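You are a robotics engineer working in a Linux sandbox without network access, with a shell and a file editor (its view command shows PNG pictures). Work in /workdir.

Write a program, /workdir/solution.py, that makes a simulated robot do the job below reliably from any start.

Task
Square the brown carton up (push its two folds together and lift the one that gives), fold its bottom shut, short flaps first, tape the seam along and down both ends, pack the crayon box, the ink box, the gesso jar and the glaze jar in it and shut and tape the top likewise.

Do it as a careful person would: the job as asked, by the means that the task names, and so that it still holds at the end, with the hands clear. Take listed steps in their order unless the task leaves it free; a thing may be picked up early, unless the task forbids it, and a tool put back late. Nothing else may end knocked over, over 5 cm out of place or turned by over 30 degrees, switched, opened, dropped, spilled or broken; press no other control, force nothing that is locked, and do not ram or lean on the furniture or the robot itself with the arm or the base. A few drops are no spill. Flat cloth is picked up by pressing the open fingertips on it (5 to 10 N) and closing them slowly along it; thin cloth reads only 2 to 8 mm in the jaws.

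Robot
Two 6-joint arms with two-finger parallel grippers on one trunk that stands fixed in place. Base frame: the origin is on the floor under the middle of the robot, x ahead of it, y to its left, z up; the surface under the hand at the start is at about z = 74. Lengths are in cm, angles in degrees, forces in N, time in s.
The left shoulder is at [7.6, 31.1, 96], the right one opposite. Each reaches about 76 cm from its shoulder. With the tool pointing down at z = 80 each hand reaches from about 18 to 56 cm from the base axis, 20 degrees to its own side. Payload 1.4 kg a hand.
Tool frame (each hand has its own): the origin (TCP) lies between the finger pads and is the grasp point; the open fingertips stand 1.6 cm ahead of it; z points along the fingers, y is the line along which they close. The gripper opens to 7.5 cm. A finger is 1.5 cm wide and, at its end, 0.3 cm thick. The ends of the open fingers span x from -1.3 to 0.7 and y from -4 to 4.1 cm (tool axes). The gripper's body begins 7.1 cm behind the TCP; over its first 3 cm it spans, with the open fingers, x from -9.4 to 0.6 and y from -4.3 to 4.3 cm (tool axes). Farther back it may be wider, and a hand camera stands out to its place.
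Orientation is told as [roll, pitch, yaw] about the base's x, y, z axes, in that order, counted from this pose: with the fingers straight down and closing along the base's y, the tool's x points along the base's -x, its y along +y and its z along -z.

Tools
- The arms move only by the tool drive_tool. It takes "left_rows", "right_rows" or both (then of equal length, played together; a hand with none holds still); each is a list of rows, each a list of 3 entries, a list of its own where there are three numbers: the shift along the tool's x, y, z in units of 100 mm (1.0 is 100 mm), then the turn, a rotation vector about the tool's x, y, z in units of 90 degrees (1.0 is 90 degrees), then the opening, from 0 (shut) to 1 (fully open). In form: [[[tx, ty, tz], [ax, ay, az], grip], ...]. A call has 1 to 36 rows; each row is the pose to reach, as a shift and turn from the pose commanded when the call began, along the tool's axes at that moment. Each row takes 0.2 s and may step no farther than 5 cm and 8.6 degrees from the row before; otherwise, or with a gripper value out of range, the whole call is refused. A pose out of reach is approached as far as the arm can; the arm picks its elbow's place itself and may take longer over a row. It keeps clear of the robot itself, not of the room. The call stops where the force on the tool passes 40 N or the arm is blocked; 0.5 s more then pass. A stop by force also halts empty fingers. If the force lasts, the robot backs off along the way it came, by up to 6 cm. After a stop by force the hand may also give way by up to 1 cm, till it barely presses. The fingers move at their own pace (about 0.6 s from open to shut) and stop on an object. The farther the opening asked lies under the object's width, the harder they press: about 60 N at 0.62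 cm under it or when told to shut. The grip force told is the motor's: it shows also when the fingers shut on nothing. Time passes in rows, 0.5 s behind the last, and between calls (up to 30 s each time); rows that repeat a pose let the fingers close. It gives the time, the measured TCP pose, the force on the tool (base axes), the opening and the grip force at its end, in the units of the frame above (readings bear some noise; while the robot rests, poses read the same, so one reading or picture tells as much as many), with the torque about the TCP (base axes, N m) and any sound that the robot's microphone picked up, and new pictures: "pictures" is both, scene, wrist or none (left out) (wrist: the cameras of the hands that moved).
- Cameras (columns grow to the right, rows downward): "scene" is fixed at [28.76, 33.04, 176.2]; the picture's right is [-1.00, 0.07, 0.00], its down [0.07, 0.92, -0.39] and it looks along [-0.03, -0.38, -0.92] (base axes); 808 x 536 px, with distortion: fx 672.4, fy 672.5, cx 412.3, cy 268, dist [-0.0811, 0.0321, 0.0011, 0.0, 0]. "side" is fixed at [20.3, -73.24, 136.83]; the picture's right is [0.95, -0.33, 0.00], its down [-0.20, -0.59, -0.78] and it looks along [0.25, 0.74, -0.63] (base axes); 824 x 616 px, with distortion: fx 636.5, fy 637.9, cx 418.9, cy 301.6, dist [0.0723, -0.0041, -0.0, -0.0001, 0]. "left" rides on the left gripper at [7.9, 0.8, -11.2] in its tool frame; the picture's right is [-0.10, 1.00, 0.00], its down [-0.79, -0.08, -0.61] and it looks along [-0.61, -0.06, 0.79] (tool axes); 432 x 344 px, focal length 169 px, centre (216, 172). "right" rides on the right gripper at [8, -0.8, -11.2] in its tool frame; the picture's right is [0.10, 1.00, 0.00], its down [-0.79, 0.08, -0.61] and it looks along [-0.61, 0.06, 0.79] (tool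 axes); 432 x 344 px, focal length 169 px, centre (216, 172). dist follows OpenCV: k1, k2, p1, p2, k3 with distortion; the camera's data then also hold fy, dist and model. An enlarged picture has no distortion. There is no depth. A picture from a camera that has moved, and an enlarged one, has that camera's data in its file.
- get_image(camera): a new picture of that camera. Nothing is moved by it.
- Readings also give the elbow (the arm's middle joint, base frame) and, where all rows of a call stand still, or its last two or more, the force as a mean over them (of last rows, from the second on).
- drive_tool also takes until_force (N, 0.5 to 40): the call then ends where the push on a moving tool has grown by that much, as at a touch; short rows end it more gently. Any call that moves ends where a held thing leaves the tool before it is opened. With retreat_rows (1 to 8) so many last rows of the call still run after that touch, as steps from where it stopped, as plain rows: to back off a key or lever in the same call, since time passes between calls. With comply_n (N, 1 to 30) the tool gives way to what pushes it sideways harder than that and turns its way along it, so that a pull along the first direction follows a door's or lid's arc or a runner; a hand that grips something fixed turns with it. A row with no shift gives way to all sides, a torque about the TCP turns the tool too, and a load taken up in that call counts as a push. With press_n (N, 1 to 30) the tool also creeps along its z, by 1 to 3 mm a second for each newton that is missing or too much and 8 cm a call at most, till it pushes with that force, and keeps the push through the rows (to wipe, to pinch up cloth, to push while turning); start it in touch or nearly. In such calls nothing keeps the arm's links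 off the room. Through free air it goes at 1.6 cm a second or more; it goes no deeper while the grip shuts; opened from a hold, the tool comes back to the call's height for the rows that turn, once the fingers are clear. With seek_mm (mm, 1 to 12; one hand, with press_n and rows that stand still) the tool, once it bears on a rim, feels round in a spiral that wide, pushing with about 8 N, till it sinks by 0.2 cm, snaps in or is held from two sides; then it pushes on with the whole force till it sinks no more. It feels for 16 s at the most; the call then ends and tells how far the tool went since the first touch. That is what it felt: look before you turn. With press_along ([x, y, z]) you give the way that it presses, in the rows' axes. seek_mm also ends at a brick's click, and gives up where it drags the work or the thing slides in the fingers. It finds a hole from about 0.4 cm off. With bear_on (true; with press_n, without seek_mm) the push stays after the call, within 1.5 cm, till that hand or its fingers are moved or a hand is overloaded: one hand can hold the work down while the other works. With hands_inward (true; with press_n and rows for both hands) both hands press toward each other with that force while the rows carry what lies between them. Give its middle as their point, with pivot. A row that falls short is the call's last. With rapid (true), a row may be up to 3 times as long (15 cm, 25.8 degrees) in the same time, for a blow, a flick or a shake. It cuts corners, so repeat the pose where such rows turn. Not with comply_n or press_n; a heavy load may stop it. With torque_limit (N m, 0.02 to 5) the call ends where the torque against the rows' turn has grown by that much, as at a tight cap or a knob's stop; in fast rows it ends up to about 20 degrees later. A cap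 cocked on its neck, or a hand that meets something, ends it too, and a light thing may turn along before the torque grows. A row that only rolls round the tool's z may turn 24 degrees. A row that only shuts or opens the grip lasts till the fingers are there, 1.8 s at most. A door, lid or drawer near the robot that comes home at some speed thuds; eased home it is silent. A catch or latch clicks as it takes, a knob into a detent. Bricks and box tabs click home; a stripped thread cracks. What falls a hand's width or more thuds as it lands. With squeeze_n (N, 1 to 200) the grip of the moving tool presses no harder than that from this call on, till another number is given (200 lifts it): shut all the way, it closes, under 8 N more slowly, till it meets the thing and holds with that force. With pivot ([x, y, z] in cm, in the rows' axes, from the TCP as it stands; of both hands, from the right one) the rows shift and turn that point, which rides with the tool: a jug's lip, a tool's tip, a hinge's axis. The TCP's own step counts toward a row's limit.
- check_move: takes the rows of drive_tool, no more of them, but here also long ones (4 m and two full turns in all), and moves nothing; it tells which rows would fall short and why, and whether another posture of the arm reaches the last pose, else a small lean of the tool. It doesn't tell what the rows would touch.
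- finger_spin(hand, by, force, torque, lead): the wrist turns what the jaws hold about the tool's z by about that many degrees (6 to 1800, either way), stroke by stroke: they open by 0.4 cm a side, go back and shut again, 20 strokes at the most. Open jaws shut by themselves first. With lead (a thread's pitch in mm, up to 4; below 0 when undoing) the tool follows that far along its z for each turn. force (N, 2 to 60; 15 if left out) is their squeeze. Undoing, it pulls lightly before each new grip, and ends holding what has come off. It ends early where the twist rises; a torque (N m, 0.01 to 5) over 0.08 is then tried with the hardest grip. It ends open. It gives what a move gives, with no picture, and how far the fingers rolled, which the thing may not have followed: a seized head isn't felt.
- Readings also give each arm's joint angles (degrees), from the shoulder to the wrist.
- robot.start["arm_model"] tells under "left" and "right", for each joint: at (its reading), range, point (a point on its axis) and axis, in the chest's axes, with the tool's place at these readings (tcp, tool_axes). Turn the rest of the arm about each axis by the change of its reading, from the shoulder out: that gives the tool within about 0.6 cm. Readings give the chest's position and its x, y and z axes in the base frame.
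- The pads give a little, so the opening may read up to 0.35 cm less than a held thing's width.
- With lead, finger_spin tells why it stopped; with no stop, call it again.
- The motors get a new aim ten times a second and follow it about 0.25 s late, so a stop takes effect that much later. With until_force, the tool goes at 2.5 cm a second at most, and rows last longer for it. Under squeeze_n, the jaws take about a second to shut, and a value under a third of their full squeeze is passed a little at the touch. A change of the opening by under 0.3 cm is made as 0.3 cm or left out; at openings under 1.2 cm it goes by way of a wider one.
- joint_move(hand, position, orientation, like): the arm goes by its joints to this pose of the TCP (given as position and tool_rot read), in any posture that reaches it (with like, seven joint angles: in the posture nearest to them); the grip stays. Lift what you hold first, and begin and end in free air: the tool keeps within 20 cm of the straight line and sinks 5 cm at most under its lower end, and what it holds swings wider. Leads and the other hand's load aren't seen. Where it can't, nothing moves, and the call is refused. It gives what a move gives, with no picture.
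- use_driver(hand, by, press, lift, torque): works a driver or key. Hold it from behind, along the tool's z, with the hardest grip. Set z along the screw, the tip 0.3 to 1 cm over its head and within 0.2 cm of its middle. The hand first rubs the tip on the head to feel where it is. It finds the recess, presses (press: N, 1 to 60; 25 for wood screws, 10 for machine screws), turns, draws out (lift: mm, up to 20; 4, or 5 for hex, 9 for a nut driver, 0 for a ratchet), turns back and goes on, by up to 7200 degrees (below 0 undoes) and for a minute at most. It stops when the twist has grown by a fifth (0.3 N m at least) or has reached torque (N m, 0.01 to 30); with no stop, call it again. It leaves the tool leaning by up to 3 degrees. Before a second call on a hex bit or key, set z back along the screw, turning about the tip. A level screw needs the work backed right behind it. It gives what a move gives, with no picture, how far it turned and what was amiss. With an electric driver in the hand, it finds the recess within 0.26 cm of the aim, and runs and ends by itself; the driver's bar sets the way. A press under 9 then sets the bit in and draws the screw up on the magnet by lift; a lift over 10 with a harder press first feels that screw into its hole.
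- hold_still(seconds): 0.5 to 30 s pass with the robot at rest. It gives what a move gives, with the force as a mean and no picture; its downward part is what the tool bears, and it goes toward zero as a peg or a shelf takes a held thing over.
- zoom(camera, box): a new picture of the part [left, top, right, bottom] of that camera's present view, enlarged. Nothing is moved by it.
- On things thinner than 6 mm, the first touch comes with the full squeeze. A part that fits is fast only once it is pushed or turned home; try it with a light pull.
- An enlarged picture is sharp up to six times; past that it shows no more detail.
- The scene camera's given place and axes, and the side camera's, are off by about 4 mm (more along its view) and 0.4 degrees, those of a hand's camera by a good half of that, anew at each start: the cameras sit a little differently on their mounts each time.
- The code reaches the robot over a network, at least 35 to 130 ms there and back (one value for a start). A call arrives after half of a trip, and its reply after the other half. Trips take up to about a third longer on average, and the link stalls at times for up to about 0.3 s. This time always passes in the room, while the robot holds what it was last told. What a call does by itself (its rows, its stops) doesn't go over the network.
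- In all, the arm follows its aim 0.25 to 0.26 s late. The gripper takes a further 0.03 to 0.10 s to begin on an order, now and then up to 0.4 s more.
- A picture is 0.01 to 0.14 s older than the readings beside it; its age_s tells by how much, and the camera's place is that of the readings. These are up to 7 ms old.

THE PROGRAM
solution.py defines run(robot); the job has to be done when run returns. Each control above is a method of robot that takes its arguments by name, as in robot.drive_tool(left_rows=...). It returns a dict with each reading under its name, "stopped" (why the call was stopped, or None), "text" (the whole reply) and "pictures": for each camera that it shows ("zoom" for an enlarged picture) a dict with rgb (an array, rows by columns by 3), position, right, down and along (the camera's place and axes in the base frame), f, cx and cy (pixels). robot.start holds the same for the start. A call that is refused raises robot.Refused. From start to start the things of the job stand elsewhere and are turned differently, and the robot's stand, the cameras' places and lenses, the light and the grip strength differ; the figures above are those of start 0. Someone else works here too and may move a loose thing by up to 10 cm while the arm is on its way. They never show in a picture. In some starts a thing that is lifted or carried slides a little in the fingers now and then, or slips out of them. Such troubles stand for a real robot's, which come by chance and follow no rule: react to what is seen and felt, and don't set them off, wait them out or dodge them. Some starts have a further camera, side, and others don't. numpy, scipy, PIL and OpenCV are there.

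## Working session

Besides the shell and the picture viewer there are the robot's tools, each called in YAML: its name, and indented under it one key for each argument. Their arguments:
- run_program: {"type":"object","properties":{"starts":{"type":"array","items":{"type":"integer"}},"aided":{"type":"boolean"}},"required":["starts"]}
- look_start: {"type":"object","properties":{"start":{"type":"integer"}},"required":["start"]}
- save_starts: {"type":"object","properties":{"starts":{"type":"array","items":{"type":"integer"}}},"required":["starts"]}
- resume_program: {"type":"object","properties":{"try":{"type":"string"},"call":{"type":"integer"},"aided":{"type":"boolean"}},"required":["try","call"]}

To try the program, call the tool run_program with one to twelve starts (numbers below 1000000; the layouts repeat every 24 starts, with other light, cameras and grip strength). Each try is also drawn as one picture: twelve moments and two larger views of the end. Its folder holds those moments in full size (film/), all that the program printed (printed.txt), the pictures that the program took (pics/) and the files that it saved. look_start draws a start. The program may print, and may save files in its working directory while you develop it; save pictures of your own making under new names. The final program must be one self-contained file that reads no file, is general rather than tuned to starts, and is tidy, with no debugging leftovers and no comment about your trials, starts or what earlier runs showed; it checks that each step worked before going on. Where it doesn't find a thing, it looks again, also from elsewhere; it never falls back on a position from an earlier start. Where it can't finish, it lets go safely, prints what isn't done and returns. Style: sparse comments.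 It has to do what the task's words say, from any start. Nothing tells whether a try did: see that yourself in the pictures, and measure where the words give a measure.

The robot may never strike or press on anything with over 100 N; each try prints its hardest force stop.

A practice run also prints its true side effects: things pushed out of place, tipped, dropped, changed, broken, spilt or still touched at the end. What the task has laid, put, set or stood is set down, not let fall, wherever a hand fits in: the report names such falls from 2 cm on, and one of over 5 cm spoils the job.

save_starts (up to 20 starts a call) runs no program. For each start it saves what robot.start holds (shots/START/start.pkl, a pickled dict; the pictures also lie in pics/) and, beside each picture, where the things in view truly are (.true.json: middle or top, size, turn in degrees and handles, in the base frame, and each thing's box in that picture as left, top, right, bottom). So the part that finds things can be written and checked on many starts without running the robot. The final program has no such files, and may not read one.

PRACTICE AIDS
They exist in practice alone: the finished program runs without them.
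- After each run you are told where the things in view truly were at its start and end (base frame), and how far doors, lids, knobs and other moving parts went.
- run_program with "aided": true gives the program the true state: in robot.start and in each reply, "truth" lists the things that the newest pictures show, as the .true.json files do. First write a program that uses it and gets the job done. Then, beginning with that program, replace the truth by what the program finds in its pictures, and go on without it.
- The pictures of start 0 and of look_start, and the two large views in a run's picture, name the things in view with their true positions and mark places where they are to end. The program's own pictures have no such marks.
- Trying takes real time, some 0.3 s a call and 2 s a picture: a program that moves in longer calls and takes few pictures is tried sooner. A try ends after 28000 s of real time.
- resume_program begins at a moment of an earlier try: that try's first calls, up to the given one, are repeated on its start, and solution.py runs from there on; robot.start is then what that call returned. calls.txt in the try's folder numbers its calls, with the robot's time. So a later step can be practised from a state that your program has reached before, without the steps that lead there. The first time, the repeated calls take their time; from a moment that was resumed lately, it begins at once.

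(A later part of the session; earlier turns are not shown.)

```bash
cd /workdir; cat src/d_calibrate.py src/e_things.py src/f_bench.py
```

```text
# ---------------------------------------------------------------- calibration

# Varied postures from which the hand cameras see the table.
POSTURES = {
    'left': [(30, 11, 105, 45, 108, 15), (36, 4, 101, 42, 96, -29), (5, -9, 109, 66, 56, -72), (15, 14, 88, 45, 58, -93),
             (17, 17, 113, 34, 64, -88), (-7, -7, 147, 24, 37, -106), (73, 22, 83, 48, 117, -78), (69, 8, 86, 67, 101, -106),
             (18, 24, 76, 59, 52, 42), (1, 24, 68, 62, 57, 66), (45, 30, 94, 30, 77, 73)],
    'right': [(8, 18, 113, 59, 118, 16), (-34, 4, 136, 6, 65, 33), (-18, 12, 125, -4, 83, 11), (-47, -17, 114, 72, 44, -13),
              (0, -25, 137, 23, 86, 55), (15, 7, 78, 70, 112, 106), (37, 51, 51, 69, 124, 93), (7, 13, 123, -5, 95, 104),
              (30, 44, 54, 65, 84, -36), (35, 38, 82, 45, 83, -80), (-12, 0, 96, 56, 49, -81)]}
# Expected errors: joint offsets, camera mount and stand of each arm, then the scene camera.
ARM_SPREAD = [1.5, 1.5, 1.5, 3, 3, 4] + [0.15] * 6 + [0.6, 0.6, 0.3, 0.3, 0.3, 0.01]
SPREAD = np.array(ARM_SPREAD * 2 + [0.3, 0.3, 0.5, 0.25, 0.25, 0.25])
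OWN_FINGERS = np.array([(0.5, 0.41), (0.61, 0.62), (0.72, 0.7), (0.72, 0.84), (0.65, 1), (0.35, 1), (0.29, 0.84), (0.29, 0.68), (0.39, 0.62)])


def features(view, on_hand):
    mask = np.full(view.rgb.shape[:2], 255, np.uint8)
    if on_hand:
        cv2.fillPoly(mask, [(OWN_FINGERS * view.size).astype(np.int32)], 0)
    keys, marks = cv2.SIFT_create(contrastThreshold=0.02).detectAndCompute(cv2.cvtColor(view.rgb, cv2.COLOR_RGB2GRAY), mask)
    if len(keys) < 2:
        return np.zeros((2, 3)), np.zeros((2, 128)), np.zeros(2)
    sizes = np.degrees([key.size / view.K[0, 0] for key in keys])
    return view.rays(np.array([key.pt for key in keys]) - 0.25), np.sqrt(marks / marks.sum(1, keepdims=True)), sizes


def matches(shots):
    """For each feature seen twice: both pictures, both rays and the noise to expect."""
    found, pairs = [features(view, camera in SIGN) for camera, view in shots], []
    for i, j in product(range(len(shots)), repeat=2):
        if j < i and norm(shots[i][1].eye - shots[j][1].eye) > 4:
            (rays_i, marks_i, sizes_i), (rays_j, marks_j, sizes_j) = found[i], found[j]
            likeness = marks_i @ marks_j.T
            best = likeness.argmax(1)
            second, first = np.sqrt(np.maximum(2 - 2 * np.partition(likeness, -2)[:, -2:], 0)).T
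            good = np.flatnonzero((first < 0.75 * second) & (likeness.argmax(0)[best] == np.arange(len(best))))
            if len(good) >= 6:
                pairs.append((np.full(len(good), i), np.full(len(good), j), rays_i[good], rays_j[best[good]],
                              0.06 + 0.02 * np.maximum(sizes_i[good], sizes_j[best[good]])))
    if not pairs:
        raise Trouble('the cameras have nothing in common to calibrate by')
    return [np.concatenate(column) for column in zip(*pairs)]


def miss(A, B, rays_a, rays_b):
    """By what angle each pair of rays fails to meet."""
    a, b = np.einsum('nij,nj->ni', A[:, :3, :3], rays_a), np.einsum('nij,nj->ni', B[:, :3, :3], rays_b)
    across = unit(B[:, :3, 3] - A[:, :3, 3])
    na, nb = np.cross(across, a), np.cross(across, b)
    return np.degrees((na * b).sum(1) / np.sqrt(norm(na) ** 2 + norm(nb) ** 2 + 1e-3))


def adjust(cameras, pairs):
    """The errors under which most rays meet, and how many do. `cameras` gives the pictures' poses for given errors."""
    x, step = np.zeros(len(SPREAD)), 1e-3
    C = cameras(x)
    near = abs(miss(C[pairs[0]], C[pairs[1]], pairs[2], pairs[3])) < 9
    i, j, rays_i, rays_j, noise = (column[near] for column in pairs)
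    nudges, rows = [nudge(d * step) for d in np.eye(6)], np.arange(len(i))
    for scale in np.repeat([2, 0.6, 0.2, 0.1], 4):
        C = cameras(x)
        error = miss(C[i], C[j], rays_i, rays_j)
        by_camera = np.zeros((len(i), len(C), 6))
        for k, N in enumerate(nudges):
            by_camera[rows, i, k] = miss((C @ N)[i], C[j], rays_i, rays_j) - error
            by_camera[rows, j, k] = miss(C[i], (C @ N)[j], rays_i, rays_j) - error
        changes = [np.linalg.inv(C) @ cameras(x + d * step) for d in np.eye(len(x))]
        by_error = np.array([np.column_stack([D[:, :3, 3], rotvec(D[:, :3, :3])]).ravel() for D in changes])
        J = by_camera.reshape(len(i), -1) @ by_error.T / step ** 2
        spread = np.maximum(noise, scale)
        weight = 0.3 / (spread * (1 + (error / spread) ** 2)) ** 2
        x = x - np.linalg.solve(J.T @ (J * weight[:, None]) + np.diag(SPREAD ** -2), J.T @ (weight * error) + x / SPREAD ** 2)
    C = cameras(x)
    return x, int((abs(miss(C[i], C[j], rays_i, rays_j)) < 2 * noise).sum())


def calibrate(rig, blocks):
    """Finds the errors of arms and cameras from features seen in several pictures. Returns the corrected views."""
    shots, readings = [], []
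    rig.grip = dict.fromkeys(SIGN, 0.0)
    for side in SIGN:
        rig.travel(side, PARK[side], blocks)
    for side in SIGN:
        for T in [rig.arm[side].place(np.array(q, float)) for q in POSTURES[side]]:
            rig.travel(side, T, blocks)
            shots.append((side, rig.view(side)))
            readings.append(rig.reading(side))
        rig.travel(side, PARK[side], blocks)
    shots += [('scene', rig.view('scene')), ('scene', rig.view('scene', np.array([52, -12, 76]), 36))]
    seen = [(side, rig.arm[side].ideal_joints(T)) for (side, _), T in zip(shots, readings)]
    seen = [(side, q + rig.arm[side].sag(q)) for side, q in seen]

    def cameras(x):
        for side, part in zip(SIGN, (x[:18], x[18:36])):
            rig.arm[side].calibrate(part)
        rig.scene_error = nudge(x[36:])
        hands = [rig.arm[side].place(q + rig.arm[side].offsets) @ rig.mount[side] @ rig.arm[side].mount for side, q in seen]
        return np.array(hands + [rig.camera_pose('scene')] * 2)

    x, agreeing = adjust(cameras, matches(shots))
    rig.aims.clear()
    if agreeing < 300:
        raise Trouble('arms and cameras could not be calibrated')
    return [View(view.picture, T, carried(T @ inv(view.T), view.robot) if camera in SIGN else view.robot)
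            for (camera, view), T in zip(shots, cameras(x))]




# ---------------------------------------------------------------- the things

class Thing:
    """Something that rests on the table. Its state `x` begins with x, y, yaw and the table's height.

    `width` is what the jaws read on it, `balls` cover it, and `weight` is a force with the point where it acts.
    """

    def __init__(self, name, solids, colour, top, spin, width=0.0, balls=None, weight=(1.0, ZERO), rest=np.eye(4)):
        self.name, self.solids, self.colour, self.top, self.spin = name, solids, colour, top, spin
        self.width, self.balls, self.weight, self.rest = width, balls, weight, rest
        self.length = max((np.ptp(solid.edges[:, 0]) for solid in solids), default=0)
        self.x = np.zeros(4)
        self.steps = [1, 1, spin, 0]

    def frame(self, x=None):
        x = self.x if x is None else x
        return level([x[0], x[1], x[3]], x[2])

    def parts(self, x=None):
        return [(solid, self.frame(x) @ self.rest) for solid in self.solids]

    def shape(self, x=None, screens=()):
        return Shape(self.parts(x), screens)

    def fit(self, views, reach, turn, screens=(), steps=None):
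        """The state near the known one that suits the pictures best, and how well it does."""
        build = lambda x: self.shape(x, screens)
        views = clearest(build(self.x), views, 5)
        x = sweep(build, self.x, views[:3], reach, turn if self.spin else 0, self.spin or 1)
        x = refine(build, x, views, steps or self.steps)
        edge, colour, sight = build(x).quality(views)
        return x, edge * (sight > 0.25) + 0.25 * min(colour, 0)


def box(name, size, colour):
    """The ways in which a box can rest: flat, and on its side."""
    ways = []
    for half in np.array([size, np.take(size, [0, 2, 1])]) / 2:
        balls = beads(half * [-0.6, 0, 1], half * [0.6, 0, 1], half[1:].max(), 3)
        ways.append(Thing(name, [slab(half * [-1, -1, 0], half * [1, 1, 2], colour, 0.5)], colour, 2 * half[2], 10, 2 * half[1], balls))
    return ways


def jar(name, colour):
    """The ways in which a jar can rest: upright, and on its side."""
    return [Thing(name, [drum((0, 0), 2.5, 0, 4, colour, 0.5)], colour, 4.0, 0, 5.0, np.array([(0, 0, 2, 2.7)])),
            Thing(name, [drum((0, 0), 2.5, -2, 2, None, 0.5)], colour, 5.0, 10, 4.0, np.array([(0, 0, 2.5, 2.7)]),
                  rest=pose(2.5 * EZ, rot(EX, 90)))]


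class Leaflet(Thing):
    def __init__(self):
        super().__init__('leaflet', [slab((0, -21, -0.3), (30.2, 21, 0), None, 1.5)], None, 26.2, 3)

    def frame(self, x=None):
        return super().frame(x) @ pose(R=rot(EY, -60))


# The tape gun as it lies, from under the middle of its roll; x runs from the handle toward the roller.
HANDLE, ROLLER, ROLLER_RADIUS = np.array([-12.6, -2.6, 2.8]), np.array([10.55, -6.0, 2.8]), 1.15


def tape_gun():
    solids = [slab(HANDLE - [6.4, 0.98, 1.55], HANDLE + [6.4, 0.98, 1.7], 'red', 0.7), drum((0, 0), 5.35, 0.4, 5.2, 'tape', 0.7),
              drum((0, 0), 3.77, 0.3, 5.3, 'red', 0.7), drum(ROLLER[:2], ROLLER_RADIUS, 0.35, 5.25, 'dark', 0.5)]
    balls = np.array([(x, -2.6, 2.8, 2.0) for x in (-17.4, -14.6, -11.6, -8.6, -5.6)]
                     + [(3 * cos(a), 3 * sin(a), 2.8, 2.9) for a in range(0, 360, 52)]
                     + [(*p, z, 1.5) for p in ((6.4, -4.1), (6.4, -1.6), (10.3, -5.6)) for z in (1.3, 4.2)] + [(9.4, -3.4, 1.1, 1.1)])
    return Thing('tape gun', solids, 'red', 5.3, 4, 2.0, balls, (4.8, np.array([-2.6, -1.1, 2.8])))


def goods():
    return [box('crayon box', (10.5, 5.0, 2.4), 'blue'), box('ink box', (9.5, 4.5, 3.6), 'red'),
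            jar('gesso jar', 'white'), jar('glaze jar', 'yellow')]


def ways_of(thing):
    return next(ways for ways in goods() if ways[0].name == thing.name)


LENGTH, WIDTH, HEIGHT, FLAP, BOARD = 22.0, 16.0, 10.1, 8.0, 0.35
FAR, RIGHT, NEAR, LEFT = range(4)
SHORT, LONG = (LEFT, RIGHT), (NEAR, FAR)
WALLS = {size: slab((0, -HEIGHT / 2, 0), (size, HEIGHT / 2, BOARD), 'card', 1.0) for size in (LENGTH, WIDTH)}
FLAPS = {size: slab((0.3, 0, 0), (size - 0.3, FLAP, BOARD), 'card', 1.0) for size in (LENGTH, WIDTH)}


class Carton(Thing):
    """Its state goes on with the corner's angle (90 is square) and how far each upper flap is folded in.

    While it lies on its side, the flaps that point away from the robot count as the upper ones.
    """

    def __init__(self):
        super().__init__('carton', [], 'card', 1.0, 3)
        self.x = np.array([0, 0, 0, 0, 2.0, 0, 0, 0, 0])
        self.lying, self.lower = True, np.zeros(4)
        self.steps = [1, 1, 3, 0, 4, 0, 0, 0, 0]

    def frame(self, x=None):
        """About its middle: y along it, z through it toward the upper flaps."""
        x = self.x if x is None else x
        if self.lying:
            return super().frame(x) @ pose((BOARD + WIDTH / 2 * sin(x[4])) * EZ, rot(EY, 90))
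        return super().frame(x) @ pose((HEIGHT / 2 + max(BOARD, FLAP * cos(self.lower[FAR]))) * EZ)

    def rim(self, spot=()):
        return self.frame(np.r_[spot, self.x[len(spot):]]) @ pose(HEIGHT / 2 * EZ)

    def parts(self, x=None):
        x = self.x if x is None else x
        across = np.array([-sin(x[4]), -cos(x[4]), 0]) * WIDTH
        T, start, parts = self.frame(x), (LENGTH * EY - across) / 2, []
        for side, size, up, down in zip((-LENGTH * EY, across, LENGTH * EY, -across), (LENGTH, WIDTH) * 2, x[5:], self.lower):
            wall = T @ pose(start, np.column_stack([unit(side), -EZ, np.cross(EZ, unit(side))]))
            hinge = HEIGHT / 2 - (BOARD if size == WIDTH else 0)
            parts += [(WALLS[size], wall), (FLAPS[size], wall @ pose([0, hinge, 0], rot(EX, -down))),
                      (FLAPS[size], wall @ pose([size, -hinge, 0], rot(EZ, 180) @ rot(EX, -up)))]
            start = start + side
        return parts

    def bent(self, flaps, angle):
        """Its shape with some upper flaps at another angle."""
        x = self.x.copy()
        x[[5 + flap for flap in flaps]] = angle
        return self.shape(x)

    def scan(self, views, flaps, angles):
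        """Sets these upper flaps to whichever of the angles suits the pictures best."""
        self.x[[5 + flap for flap in flaps]] = max(angles, key=lambda angle: self.bent(flaps, angle).explains(views))

    def tip_over(self):
        if self.lying:
            self.x[4:], self.lower = [180 - self.x[4], *self.lower], self.x[5:].copy()
        self.lying = not self.lying


# ---------------------------------------------------------------- the bench: what is where

UNSEEN = [Block(np.eye(4), [15, -100, 0], [150, 100, 80]), Block(pose([53, 0, 74], rot(EY, 30)), [0, -60, 0], [20, 25, 34])]
FOUND = 0.3


def best(options, merit, enough):
    """The first option that is good enough, else the best one, each with its merit before it."""
    found = (-np.inf, None)
    for option in options:
        found = max(found, (merit(option), option), key=lambda entry: entry[0])
        if found[0] >= enough:
            break
    return found


def choose(options, merit, enough, what):
    value, option = best(options, merit, enough)
    if value < -1:
        raise Trouble(f'there is no room or reach to {what}')
    return option


class Touched:
    """A shape that the fingertips may touch, and the rest of the arm not."""

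    def __init__(self, shape):
        self.gap = lambda balls: shape.gap(balls[balls[:, 3] > 1.05])


class Bench:
    def __init__(self, robot):
        self.rig = Rig(robot)
        self.carton, self.gun, self.leaflet, self.loose = Carton(), tape_gun(), Leaflet(), [ways[0] for ways in goods()]
        self.table, self.mat, self.front, self.right = 74.0, None, None, None

    def survey(self):
        views = calibrate(self.rig, UNSEEN)
        votes, grid = colour_plan(views, 'mat', self.table)
        cells = np.argwhere(ndimage.binary_opening(votes > 0.6))[:, ::-1].astype(np.int32)
        if len(cells) < 300:
            raise Trouble('the mat is not to be seen')
        self.mat = cv2.fillConvexPoly(np.zeros(votes.shape, np.uint8), cv2.convexHull(cells), 1) > 0
        self.front, self.right = grid[self.mat].min(0)
        things = [self.carton, self.gun, *self.loose]
        for thing in things:
            self.discover(thing, views)
        self.table = np.median([thing.fit(views, 0, 0, steps=[*thing.steps[:3], 1])[0][3] for thing in things[1:]]) + 0.05
        self.leaflet.x[:2] = self.front + 31, grid[self.mat][:, 1].mean()
        for thing in things + [self.leaflet]:
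            thing.x[3] = self.table
        self.leaflet.x, quality = self.leaflet.fit(views, 12, 15)
        if quality < FOUND:
            self.see(self.leaflet)

    def others(self, thing):
        return [other for other in [self.carton, self.gun, *self.loose] if other is not thing and other.x[3]]

    def fit(self, thing, views, reach, turn):
        """Like the thing's own fit, but minding what hides it and where the others are."""
        x, quality = thing.fit(views, reach, turn, self.carton.parts() if self.carton in self.others(thing) else [])
        return x, quality * all(norm(x[:2] - other.x[:2]) > 3 for other in self.others(thing) if other is not self.carton)

    def discover(self, thing, views):
        """Seeks a thing all over the table, by its colour first."""
        middle = np.array([self.front + 16, -15, self.table])
        for attempt in range(3):
            votes, grid = colour_plan(views, thing.colour, self.table + thing.top)
            for other in self.others(thing):
                votes[(norm(grid[:, :, None] - other.shape().faces[::2, :2]) < 2).any(2)] = 0
            votes = ndimage.uniform_filter(votes * (0.4 + self.mat), (24, 30) if thing is self.carton else 5)
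            fits = []
            for _ in range(4):
                thing.x[:4] = *grid.reshape(-1, 2)[votes.argmax()], 0, self.table
                votes[norm(grid - thing.x[:2]) < 7] = 0
                fits.append(self.fit(thing, views, *((7, 60) if thing is self.carton else (3.5, 180))))
                thing.x, quality = max(fits, key=lambda entry: entry[1])
                if quality > 1.5 * FOUND:
                    break
            if quality > FOUND:
                return
            views = views + self.look_round(middle + [0, 25 * (-1) ** attempt, 0], 45, 30 * attempt)
        raise Trouble(f'the {thing.name} is not to be seen')

    def blocks(self, carton=True):
        """What a travelling hand keeps clear of: the table with all that is low, the leaflet and the carton."""
        if not self.leaflet.x[3]:
            return UNSEEN
        K = self.carton.frame()
        outline = at(inv(K), self.carton.shape().edges)
        blocks = [Block(np.eye(4), [self.front - 3, -100, 0], [150, 100, self.table + 5]), self.board()]
        return blocks + [Block(K, outline.min(0), outline.max(0))] * carton

    def board(self):
        return Block(self.leaflet.frame(), [0, -21, -25], [30.2, 21, 0])

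    def neighbours(self, *others):
        """What a working hand keeps clear of."""
        return [self.board()] + [thing.shape() for thing in [self.gun, self.carton, *self.loose] if thing not in others]

    def merit(self, side, poses, blocks, grip=0.0, other=None, load=None):
        """The least room, in cm, that these poses leave to the blocks and to the joints' ends."""
        arm = self.rig.arm[side]
        return min(min(arm.margin(q) / 3 - 1, self.rig.clearance(side, q, blocks, other, grip, load)) for q in map(arm.joints, poses))

    def travel(self, side, T):
        self.rig.travel(side, T, self.blocks())

    def watch(self, side, target, home, slants=(45, 35, 55, 25), glance=0):
        """Takes a hand to where its camera sees the target from about the bearing `home`, by `glance` to its left."""
        rig, blocks, other = self.rig, self.blocks(), self.rig.balls(OTHER[side]) + [0, 0, 0, 5]
        options = [tool(target + far * rot(EZ, way) @ rot(EY, slant)[:, 2], way + 180 - glance, slant - 14, point=rig.mount[side][:3, 3])
                   for way in home + np.array([0, 20, -20, 45, -45, 75, -75]) for slant in slants for far in (40, 34, 46, 28)]
        room, T = best(options, lambda T: self.merit(side, [T], blocks, rig.grip[side], other), 3)
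        self.travel(side, T if room > 0 else PARK[side])

    def look(self, target, radius):
        """Pictures from each camera that has the target before it."""
        rig, views = self.rig, []
        for camera, lens in rig.lens.items():
            view = lens.at(rig.camera_pose(camera))
            if (abs(view.pixels(target) / view.size - 0.5) < 0.5).all() and (camera == 'scene' or norm(view.eye - target) < 60):
                views.append(rig.view(camera, target, radius))
        return views or [rig.view('scene')]

    def look_round(self, target, radius, swerve=0):
        for side in SIGN:
            if self.rig.load[side] is None and norm(self.rig.arm[side].base - target) < 78:
                self.watch(side, target, bearing(self.rig.arm[side].base - target) - SIGN[side] * (20 - swerve))
        return self.look(target, radius)

    def see(self, thing, reach=11, views=None):
        """Finds a thing near where it was, if need be from elsewhere. Returns the pictures that showed it."""
        middle = thing.shape().middle
        radius = reach + norm(thing.shape().edges - middle).max() * 0.8
        views = views or self.look(middle, radius)
        for looks, swerve in enumerate((0, 40, -30, None)):
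            x, quality = self.fit(thing, views, reach, 60 if looks else 20)
            if quality > FOUND - 0.025 * looks * (thing is self.carton):
                thing.x = x
                return views
            if swerve is not None:
                views = self.look_round(middle, radius + 10, swerve)
        if not thing.colour:
            raise Trouble(f'the {thing.name} is not to be seen')
        self.discover(thing, views + [self.rig.view('scene')])
        return views

    def park(self, *sides):
        for side in sides:
            self.travel(side, PARK[side])

    def hover(self, thing, poses):
        """Takes hands to their poses(), which depend on where the thing is, until it is seen to have stayed there."""
        for _ in range(4):
            before, aims = thing.frame(), poses()
            for side, T in aims.items():
                self.travel(side, T)
            self.see(thing)
            shift, turn = apart(before, thing.frame())
            if shift < 2 and turn < 10:
                for side, T in poses().items():
                    if np.max(np.array(apart(self.rig.aim(side), T)) / [2, 10]) > 1:
                        self.travel(side, T)
                return
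        raise Trouble(f'the {thing.name} does not stay in its place')

    def inspect(self, flaps=(), corner=False):
        """Looks the carton over, with the hands out of the way, and measures the angles named."""
        carton = self.carton
        views = self.look_round(carton.shape().middle, 28)
        if corner:
            fits = []
            for carton.x[4] in (90, 70, 45, 20, 2):
                fits.append(carton.fit(views, 12, 21))
            carton.x = max(fits, key=lambda entry: entry[1])[0]
        carton.x = carton.fit(views, 9, 21)[0]
        for flap in flaps:
            carton.scan(views, [flap], np.arange(-18, 95, 4))
        self.see(carton, 2, views)
        return views

    def spots(self, lying, wish=(41, -12), yaws=(0,)):
        """Places (x, y, yaw) near the wish that leave the squared carton room to lie or to stand, the best first."""
        depth = 2 * FLAP + HEIGHT if lying else WIDTH + 1
        others = np.vstack([thing.shape().edges for thing in [self.gun, self.leaflet, *self.loose]])
        others = others[others[:, 2] < self.table + 5.5]

        def worth(p):
            beyond = abs(at(inv(level([*p[:2], 0], p[2])), others)[:, :2]) - np.array([depth, LENGTH + 1]) / 2
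            room = (norm(np.maximum(beyond, 0)) + np.minimum(beyond.max(1), 0)).min()
            return 4 * min(room, 2) + 0.6 * min(room, 4.5) + 1.5 * min(p[0] - 7.5 - self.front, 0) - 0.4 * norm(p[:2] - wish)

        places = sorted(np.array(list(product(np.arange(35.0, 54), np.arange(-28.0, -4, 1.5), yaws))), key=worth, reverse=True)
        return [p for p in places[:100 * len(yaws)] if worth(p) > worth(places[0]) - 5]

    def ranked(self, room, wish, yaws):
        """Those places, led by the ones that have enough room(spot) for a step."""
        return sorted(self.spots(False, wish, yaws), key=lambda spot: max(1 - room(spot), 0))

    def withdraw(self):
        """Opens the jaws a little and backs empty hands away from what they may touch."""
        rig = self.rig
        for side in SIGN:
            T = rig.tcp(side)
            if rig.load[side] is None and rig.clearance(side, rig.arm[side].joints(T), self.blocks()) < 1:
                rig.jaws(side, min(1.0, max(rig.grip[side], rig.width(side) / SPAN + 0.15)))
                options = [moved(T, 3 * unit(rise * EZ - T[:3, 2])) for rise in (0.3, 1, 0)]
                rig.glide({side: T}, {side: max(options, key=lambda T: self.merit(side, [T], []))}, cm=1.5)
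```

```bash
cd /workdir; cat src/g_fold.py src/h_hold.py
```

```text
# ---------------------------------------------------------------- squaring, turning and folding

# The corner of the shut fingertips that leads when a hand leans outward.
LEAD = {side: np.array([0.6, -0.3 * sign, 1.6]) for side, sign in SIGN.items()}
TIP_CORNER = 0.28
# Card springs back less the longer it has been held bent.
CREASE = 8.0
# Where the carton is best placed for each kind of work, and at what yaws.
FOLDING, TAPING, PACKING = ((44, -18), (0, 8)), ((41, -16), (45, 50, 40, 35)), ((39, -21), (10, 15, 20))
note = lambda *a: None


class Folder(Bench):
    fold_trim, taped = 0.3, False

    def push(self, side, T, force, point):
        return self.rig.arm[side].pushing(T, (force, point))

    def square(self):
        """Squeezes the two folds together, follows the right one up and bends it well past square."""
        rig, carton = self.rig, self.carton
        first, error = (2.0 if carton.x[4] < 7 else carton.x[4]), dict.fromkeys(SIGN, 0.0)
        left_fold = lambda: level(np.r_[carton.x[:2], self.table], carton.x[2]) @ pose((LENGTH + WIDTH * cos(first)) / 2 * EY)

        def fold(side, corner):
            if side == 'left':
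                return np.array([0, np.interp(corner, [10, 90], [0, 0.3]), np.interp(corner, [70, 105], [0.42, 0.55])])
            wall = WIDTH - np.interp(corner, [20, 60], [0, 0.4])
            return np.array([0, -LENGTH - wall * cos(corner), BOARD + wall * sin(corner) + self.fold_trim])

        def finger(side, W, corner, out, up, stance):
            along, lean, pitch = stance
            lean += np.interp(corner, [70, 105], [0, 42 - lean]) * (side == 'left')
            p = fold(side, corner) + [along, SIGN[side] * out, up + error[side]]
            return W @ pose(p, rot(EX, -SIGN[side] * lean)) @ tool(ZERO, pitch=pitch, point=LEAD[side])

        def choose_stance():
            blocks, places = self.neighbours(carton), ((first, 1, 0), (first, 1, 8), (75, 0, 0))
            room = lambda stance: min(self.merit(side, [finger(side, left_fold(), *place, stance) for place in places], blocks) for side in SIGN)
            return choose([(along, lean, pitch) for lean in (28, 22) for pitch in (23, 35) for along in (0, -2, 2, -4, 4)],
                          room, 0.3, 'take the folds')

        def squeezing(W, corner, most=16.0):
            diagonal = fold('left', corner) - fold('right', corner)
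            moment = min(12 + corner, 70)
            force = min(most, moment * norm(diagonal) / (LENGTH * WIDTH * sin(corner))) * unit(diagonal)
            if corner > 100:
                way = unit(unit(diagonal) + np.interp(corner, [100, 125], [0, 1]) * (np.array([0, 0.3, -1]) - unit(diagonal)))
                force = way * moment / WIDTH / (way @ [0, sin(corner), cos(corner)])
            forces = {'left': -force[1] * EY, 'right': force}
            return {side: self.push(side, finger(side, W, corner, 0, 0, stance), W[:3, :3] @ forces[side], LEAD[side]) for side in SIGN}

        def tip(side):
            return at(inv(W) @ rig.tcp(side), LEAD[side]) - error[side] * EZ

        rig.grip = dict.fromkeys(SIGN, 0.0)
        self.hover(carton, lambda: {side: finger(side, left_fold(), first, 1, 8, choose_stance()) for side in SIGN})
        W, stance = left_fold(), choose_stance()
        beside = lambda out, up: {side: finger(side, W, first, out, up, stance) for side in SIGN}
        rig.glide(beside(1, 3), beside(1, 0.8), cm=1.5)
        low = [side for side in SIGN if fold(side, first)[2] < 2]
        for depth in (0.3, 0.1):
            sunk = {side: finger(side, W, first, 1, TIP_CORNER - depth - fold(side, first)[2], stance) for side in low}
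            rig.glide({side: self.push(side, sunk[side], -3 * EZ, LEAD[side]) for side in low}, cm=0.4, rest=1)
            error.update({side: error[side] + tip(side)[2] - TIP_CORNER for side in low})
            note('touch', error, rig.now['left_contact_force'], rig.now['right_contact_force'])
        rig.glide(beside(1, 0.5))
        trims = rig.settle(beside(0.6, 0), LEAD)
        note('settled', tip('left'), tip('right'), trims)
        rig.glide({side: moved(T, trims[side]) for side, T in beside(-0.8, 0).items()}, cm=0.3, rest=1)
        note('touching', tip('left'), tip('right'))
        W = W @ pose(EY * np.mean([tip(side)[1] - fold(side, first)[1] for side in SIGN]))
        half = max(first, 45)
        corners = [first] + [a for a in (3, 4, 5, 6, 7, 8.5, 10, 13, 16, 20, 24, 28, 32, 36, 40, 45) if a > first]
        opening = [squeezing(W, first, 4)] + [squeezing(W, a, min(16, 9 + a)) for a in corners]
        rig.glide(*opening, cm=0.7, rest=1)
        slack = norm(tip('left') - tip('right')) - norm(fold('left', half) - fold('right', half))
        note('slack', slack)
        if not -4.5 < slack < 1.4:
            rig.glide(*(opening[::-2] if slack > 0 else []), beside(1.5, 0.5), cm=1)
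            self.fold_trim += 0.2 if slack > 0 else -0.25
            raise Trouble('the carton did not give' if slack > 0 else 'a fingertip slipped off its fold')
        x, y, _ = self.spots(True)[0]
        goal = level([x, min(y + LENGTH / 2, W[1, 3] - 5 * (first < 45)), self.table])
        carton.x[:5] = x, goal[1, 3] - LENGTH / 2, 0, self.table, 90
        rig.glide(*[squeezing(moved(blend(W, goal, s), 0.6 * EZ), half) for s in np.linspace(0, 1, 8)], cm=1, deg=3)
        rig.glide(*[squeezing(goal, a) for a in np.linspace(half, 105, 24)], cm=1, rest=1)
        rig.glide(*[{'left': finger('left', goal, 105, out, up, stance)} for out, up in ((0.5, 0.3), (5, 5), (10, 9))], cm=1.5)
        rig.glide(*[{'right': squeezing(goal, a)['right']} for a in np.linspace(105, 135, 14)], cm=1)
        rig.wait(CREASE)
        back = [blend(finger('right', goal, a, 0, 0, stance), squeezing(goal, a)['right'], (a - 85) / 75) for a in np.linspace(135, 85, 16)]
        rig.glide(*[{'right': T} for T in back + [finger('right', goal, 75, 2, 2, stance)]], cm=1.2)

    def turn(self, goals, tipping):
        """Takes the carton between two fingertips to one of the goals (x, y, yaw), if told so tipping it away from the robot."""
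        rig, carton = self.rig, self.carton
        outline = at(inv(carton.frame()), carton.shape().edges)
        balance = (cos(carton.x[5:]).mean() - cos(carton.lower).mean()) * 1.25 * EZ
        hold = balance if not tipping else balance - 4.2 * carton.frame()[:3, :3].T @ rot(EZ, carton.x[2]) @ EX
        squeeze, blocks = 7 if tipping or self.taped else 5, self.neighbours(carton)
        # Set a little askew, the fingertips push an untaped carton toward square and keep it from folding flat again.
        askew = 0 if self.taped else 0.2 * carton.lying + 0.03 * (90 - carton.x[4])

        def hand(side, goal, stance, s, out, lift, force=0.0):
            (pitch, last_pitch), lean, swing = stance
            x, y, yaw = carton.x[:3] + s * (goal - carton.x[:3])
            R = rot(EZ, yaw) @ rot(EY, 90 * s * tipping) @ rot(EZ, -carton.x[2]) @ carton.frame()[:3, :3]
            K, sign = pose([x, y, self.table - (outline @ R[2]).min() + lift], R), SIGN[side]
            p = hold + sign * np.array([askew, LENGTH / 2 + BOARD + out, 0])
            T = tool(at(K, p), yaw * (1 - swing), pitch + s * (last_pitch - pitch), -sign * lean, sign * 12, LEAD[side])
            return self.push(side, T, -sign * force * R[:, 1], LEAD[side])

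        def stance(side, goal):
            pitches = [(62, -5), (62, 5), (55, 5), (70, 15), (62, 20), (62, 30)] if tipping else [(30, 30), (45, 45), (15, 15), (45, 20), (20, 45)]
            places = [(0, 4, 4), (0, 3, 0), (1, 3, 0)] + [(s, 0, 0.7, squeeze) for s in np.linspace(0, 1, 5)]
            room = lambda stance: self.merit(side, [hand(side, goal, stance, *place) for place in places], blocks)
            return best(product(pitches, (40, 33, 48), (0, 0.4)), room, 0.7)

        rig.grip = dict.fromkeys(SIGN, 0.0)
        goal = choose(goals[:24:2], lambda goal: min(stance(side, goal)[0] for side in SIGN), 0.7, 'take the carton')
        self.hover(carton, lambda: {side: hand(side, goal, stance(side, goal)[1], 0, 4, 4) for side in SIGN})
        stances = {side: stance(side, goal)[1] for side in SIGN}
        note('stances', goal, *stances.values())
        hands = lambda *where: {side: hand(side, goal, stances[side], *where) for side in SIGN}
        rig.glide(hands(0, 2.5, 0), cm=1.5)
        rig.glide(hands(0, 0, 0), hands(0, 0, 0, squeeze), cm=0.6, rest=1)
        if abs(norm(np.subtract(*[at(rig.tcp(side), LEAD[side]) for side in SIGN])) - LENGTH) > 2.2:
            raise Trouble('the fingertips missed the carton')
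        way = [hands(s, 0, min(0.7, 7 * s) * tipping, squeeze) for s in np.linspace(0, 1, 17)[1:]]
        end = [hands(1, 0, -0.2, squeeze), hands(1, 0, 0), hands(1, 3, 0)]
        carton.x[:3] = goal
        if tipping:
            carton.tip_over()
        rig.glide(*way, cm=1.2, deg=4)
        rig.glide(*end[:2], cm=0.5)
        rig.glide(*end[2:], cm=1)

    def make_room(self, room, place, least):
        """Moves the carton until it stands square and has enough room(spot)."""
        for _ in range(3):
            here = room(self.carton.x[:3]) if abs(self.carton.x[4] - 90) < 9 else -np.inf
            spots = self.ranked(room, *place) if here < least else []
            if not spots or room(spots[0]) < here + 0.5:
                return
            note('make room', here, spots[0], room(spots[0]))
            self.turn(spots, False)
            self.inspect()

    def fold_short_flaps(self):
        """Bends both short flaps in at once, so that the carton stays put, and far enough for them to stay there."""
        rig, carton = self.rig, self.carton
        self.make_room(self.folding_room(self.neighbours(carton)), FOLDING, 0.2)
        first, last, rest = min(carton.x[5 + flap] for flap in SHORT), 122, 70

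        def finger(side, stance, angle, off=0.0, up=0.0, force=0.0):
            sign, rim = SIGN[side], carton.rim()
            pitch, lean, across = stance
            lean += np.interp(angle, [-40, 0, 120], [30, 15, 0])
            along, normal = np.array([0, -sign * sin(angle), cos(angle)]), np.array([0, sign * cos(angle), sin(angle)])
            point = TIP + 0.6 * max(sin(angle), 0) * EX
            p = [across, sign * LENGTH / 2, up - BOARD] + 6.3 * along + (BOARD + off) * normal
            return self.push(side, rim @ tool(p, 0, pitch, -sign * lean, point=point), -force * rim[:3, :3] @ normal, point)

        def stance(side):
            blocks = self.neighbours(carton)
            shapes = {a: blocks + [Touched(carton.bent(SHORT, a))] for a in np.linspace(0, last, 4)}
            room = lambda stance: min(self.merit(side, [finger(side, stance, first, 4), finger(side, stance, rest - 20, 0, 6)], blocks),
                                      *(self.merit(side, [finger(side, stance, a)], shapes[a]) for a in shapes))
            return choose(product((30, 22, 38, 46), (17, 25, 33), (1, 2.5, -0.5)), room, 0.4, 'bend the short flaps')

        rig.grip = dict.fromkeys(SIGN, 0.0)
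        self.hover(carton, lambda: {side: finger(side, stance(side), first, 4) for side in SIGN})
        stances = {side: stance(side) for side in SIGN}
        note('stances', *stances.values())
        fingers = lambda *where: {side: finger(side, stances[side], *where) for side in SIGN}
        sweep = [fingers(a, 0, 0, min(0.04 * (a - first), 3)) for a in np.arange(last, first, -8)[::-1]]
        rig.glide(fingers(first, 4), *sweep, cm=1.2)
        rig.wait(CREASE)
        rig.glide(*[fingers(a) for a in np.linspace(last, rest - 20, 5)[1:]], fingers(rest - 20, 0, 6), cm=1.5)
        carton.x[[5 + flap for flap in SHORT]] = rest

    def flap_pinch(self, rim, flap, tilt, angle, out=0.0):
        """The left hand round the left end of a long flap."""
        sign = 1 if flap == FAR else -1
        F = rim @ pose([sign * (WIDTH - BOARD) / 2, 0, 0], rot(EY, -sign * angle))
        return F @ pose([0, 9 + out, 5.5], rot(EX, tilt) @ axes(-EY, -EZ)) @ pose(-TIP)

    def flap_tilt(self, rim, flap, blocks, first=0.0):
        """The room that the best tilt of that hand leaves, and the tilt."""
        places = (first, 6), (first, 0), (42, 6), (60, 0), (78, 0)
        room = lambda tilt: self.merit('left', [self.flap_pinch(rim, flap, tilt, *place) for place in places], blocks, 0.5)
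        return best((20, 24, 28) if flap == FAR else (10, 20, 28, 35), room, 1)

    def folding_room(self, blocks):
        return lambda spot: min(self.flap_tilt(self.carton.rim(spot), flap, blocks, min(self.carton.x[5 + flap], 0))[0] for flap in LONG)

    def fold_long_flap(self, flap, pick_goal=None):
        """Bends a long flap in over the short ones; if told so, then draws the carton by it to pick_goal(tilt)."""
        rig, carton = self.rig, self.carton
        self.make_room(self.folding_room(self.neighbours(carton)), FOLDING, -0.2)
        first, tilt = carton.x[5 + flap], lambda: self.flap_tilt(carton.rim(), flap, self.neighbours(carton), first)[1]
        pinch = lambda angle, out=0.0: {'left': self.flap_pinch(carton.rim(), flap, chosen, angle, out)}
        holder = lambda back: {'right': carton.rim() @ tool([2.3, 0, -1.2], 0, 28, point=TIP + [0.6, 0, back])}
        holding = max(carton.x[5 + FAR], carton.x[5 + NEAR]) < 25
        rig.grip = {'left': 0.5, 'right': 1.0}
        self.hover(carton, lambda: {'left': self.flap_pinch(carton.rim(), flap, tilt(), first, 6), **(holder(11.5) if holding else {})})
        chosen = tilt()
        goal = pick_goal(chosen) if pick_goal else None
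        note('tilt', chosen, goal)
        rig.glide(pinch(first), cm=1.5)
        if not 0.05 < rig.jaws('left', 0.0, squeeze_n=40) < 0.9:
            raise Trouble('the fingers missed the flap')
        if holding:
            rig.glide(holder(6), cm=2)
            rig.glide(holder(0), cm=0.7)
            rig.glide(*map(pinch, np.linspace(first, 47, 8)), cm=0.7)
            rig.glide(holder(13), cm=2)
        rig.glide(*map(pinch, np.linspace(47 if holding else first, 78, 8)), cm=0.7)
        rig.wait(CREASE)
        rig.glide(*map(pinch, np.linspace(78, 42, 6)), cm=0.8)
        carton.x[5 + flap] = 42
        if goal is not None:
            stations, start = [], carton.x[:3].copy()
            for s in np.linspace(0, 1, 9):
                carton.x[:3] = start + s * (goal - start)
                stations.append(pinch(42))
            rig.glide(*stations, cm=1.2, deg=3, rest=1)
        rig.jaws('left', 0.3)
        rig.glide(pinch(42, 6), cm=1.5)


# ---------------------------------------------------------------- picking up and setting down

def backed(T):
    """The pose from which a grip is approached."""
    return moved(T, 4 * EZ - 4 * T[:3, 2])


class Handler(Folder):
    def __init__(self, robot):
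        super().__init__(robot)
        self.held = {}

    def opening(self, thing):
        return min(1.0, (thing.width + 3.2) / SPAN)

    def grip_room(self, side, thing, grip, blocks, x=None):
        T = thing.frame(x) @ grip
        above = carried(T, PALM)[:, 2] - PALM[:, 3] - self.table
        return min(above.min(), self.merit(side, [T, backed(T), moved(T, 8 * EZ)], blocks, self.opening(thing), load=PALM[:0]))

    def hold(self, side, thing, grip):
        self.held[side] = thing, grip
        self.rig.load[side] = carried(inv(grip), thing.balls)
        self.rig.weight[side] = thing.weight[0] * EZ, at(inv(grip), thing.weight[1])

    def unload(self, side):
        self.held.pop(side, None)
        self.rig.load[side], self.rig.weight[side] = None, (ZERO, ZERO)

    def holds(self, side):
        return side in self.held and self.rig.width(side) > self.held[side][0].width - 1.2

    def check_hold(self, side):
        if not self.holds(side):
            raise Trouble(f'the {self.held[side][0].name} slipped out of the fingers')

    def grasp(self, side, thing, pick_grip):
        """Shuts the jaws on a thing; pick_grip() gives the hand's pose in its frame, for where it is now."""
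        rig = self.rig
        self.park(OTHER[side])
        rig.grip[side] = self.opening(thing)
        self.hover(thing, lambda: {side: backed(thing.frame() @ pick_grip())})
        grip = pick_grip()
        T = thing.frame() @ grip
        rig.glide({side: backed(T)}, {side: moved(T, 2.5 * EZ)}, cm=1.5, rest=1)
        rig.settle({side: T}, {side: TIP}, 0.15)
        if not -0.7 < rig.jaws(side, 0.0, squeeze_n=200 if thing is self.gun else 45) - thing.width < 0.9:
            raise Trouble(f'the fingers missed the {thing.name}')
        self.hold(side, thing, grip)
        return grip

    def lift(self, side):
        T = self.rig.aim(side)
        self.rig.glide({side: moved(T, 2 * EZ)}, cm=0.4, deg=2, rest=1)
        self.check_hold(side)
        self.rig.glide({side: moved(T, 8 * EZ)}, cm=1.5)
        self.check_hold(side)

    def let_go(self, side, opening):
        self.unload(side)
        self.rig.glide({side: self.rig.tcp(side)}, rest=1)
        self.rig.jaws(side, opening)

    def set_down(self, side, x=None):
        """Sets what the hand holds on the table, by default where it came from, if need be turned a little."""
        rig, (thing, grip) = self.rig, self.held[side]
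        places = [(thing.x if x is None else x) + [0, 0, turn, 0] for turn in (0, 4, -4, 8, -8, 14, -14)]
        x = best(places, lambda x: self.grip_room(side, thing, grip, [], x), 0.3)[1]
        T = thing.frame(x) @ grip
        self.travel(side, moved(T, 8 * EZ))
        rig.glide({side: moved(T, 2 * EZ)}, cm=1.5)
        self.check_hold(side)
        rig.glide({side: moved(T, -0.3 * EZ)}, cm=0.4, rest=1)
        self.let_go(side, self.opening(thing))
        thing.x = x
        rig.glide({side: moved(T, 3 * EZ)}, {side: backed(T)}, cm=1.5)

    def recover(self):
        """Frees both hands, backs them away from what they may touch, and finds what has slipped from them."""
        fallen = [self.held[side][0] for side in self.held if not self.holds(side)]
        for side, (thing, grip) in list(self.held.items()):
            if thing in fallen:
                thing.x[:2] = (self.rig.stop[side] @ inv(grip))[:2, 3]
                self.unload(side)
        self.withdraw()
        for side in list(self.held):
            self.set_down(side)
        for thing in fallen:
            self.find_fallen(thing)

    def find_fallen(self, thing):
        self.rig.wait(2)
        if thing is self.gun:
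            return self.see(thing)
        for swerve in (0, 40, -30):
            views = self.look_round(np.r_[thing.x[:2], self.table], 30, swerve)
            self.carton.x = self.carton.fit(views, 4, 9)[0]
            ways = ways_of(thing)
            self.loose.remove(thing)
            for way in ways:
                way.x = thing.x.copy()
                way.x, way.quality = self.fit(way, views, 14, 90)
            found = max(ways, key=lambda way: way.quality)
            note('fallen', [(way.x, way.quality) for way in ways])
            self.loose.insert(0, found if found.quality > 1.5 * FOUND else thing)
            if found.quality > 1.5 * FOUND:
                return
            if self.inside(thing):
                return self.loose.remove(thing)
        self.see(thing)

    def inside(self, thing):
        """Whether the thing is seen in the carton: at rest on its floor, or else by its colour."""
        floor = Thing.frame(self.carton)
        self.park('left')
        self.watch('right', floor[:3, 3], bearing(self.rig.arm['right'].base - floor[:3, 3]), (3, 10))
        view, walls = self.rig.view('right', floor[:3, 3], 16), self.carton.parts()
        for way in ways_of(thing):
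            way.x = self.carton.x[:4] + [0, 0, 90, 0.5]
            edge, colour, _ = way.shape(way.fit([view], 9, 90, walls)[0], walls).quality([view])
            note('inside', thing.name, edge, colour)
            if edge > 1.5 * FOUND and colour > -0.5:
                return True
        X, Y = np.mgrid[-7.5:8:0.5, -10.5:11:0.5]
        return (view.sample(view.colour(thing.colour), at(floor, np.dstack([X, Y, np.full(X.shape, 3.5)]))) > 0).sum() / 4 > 12
```

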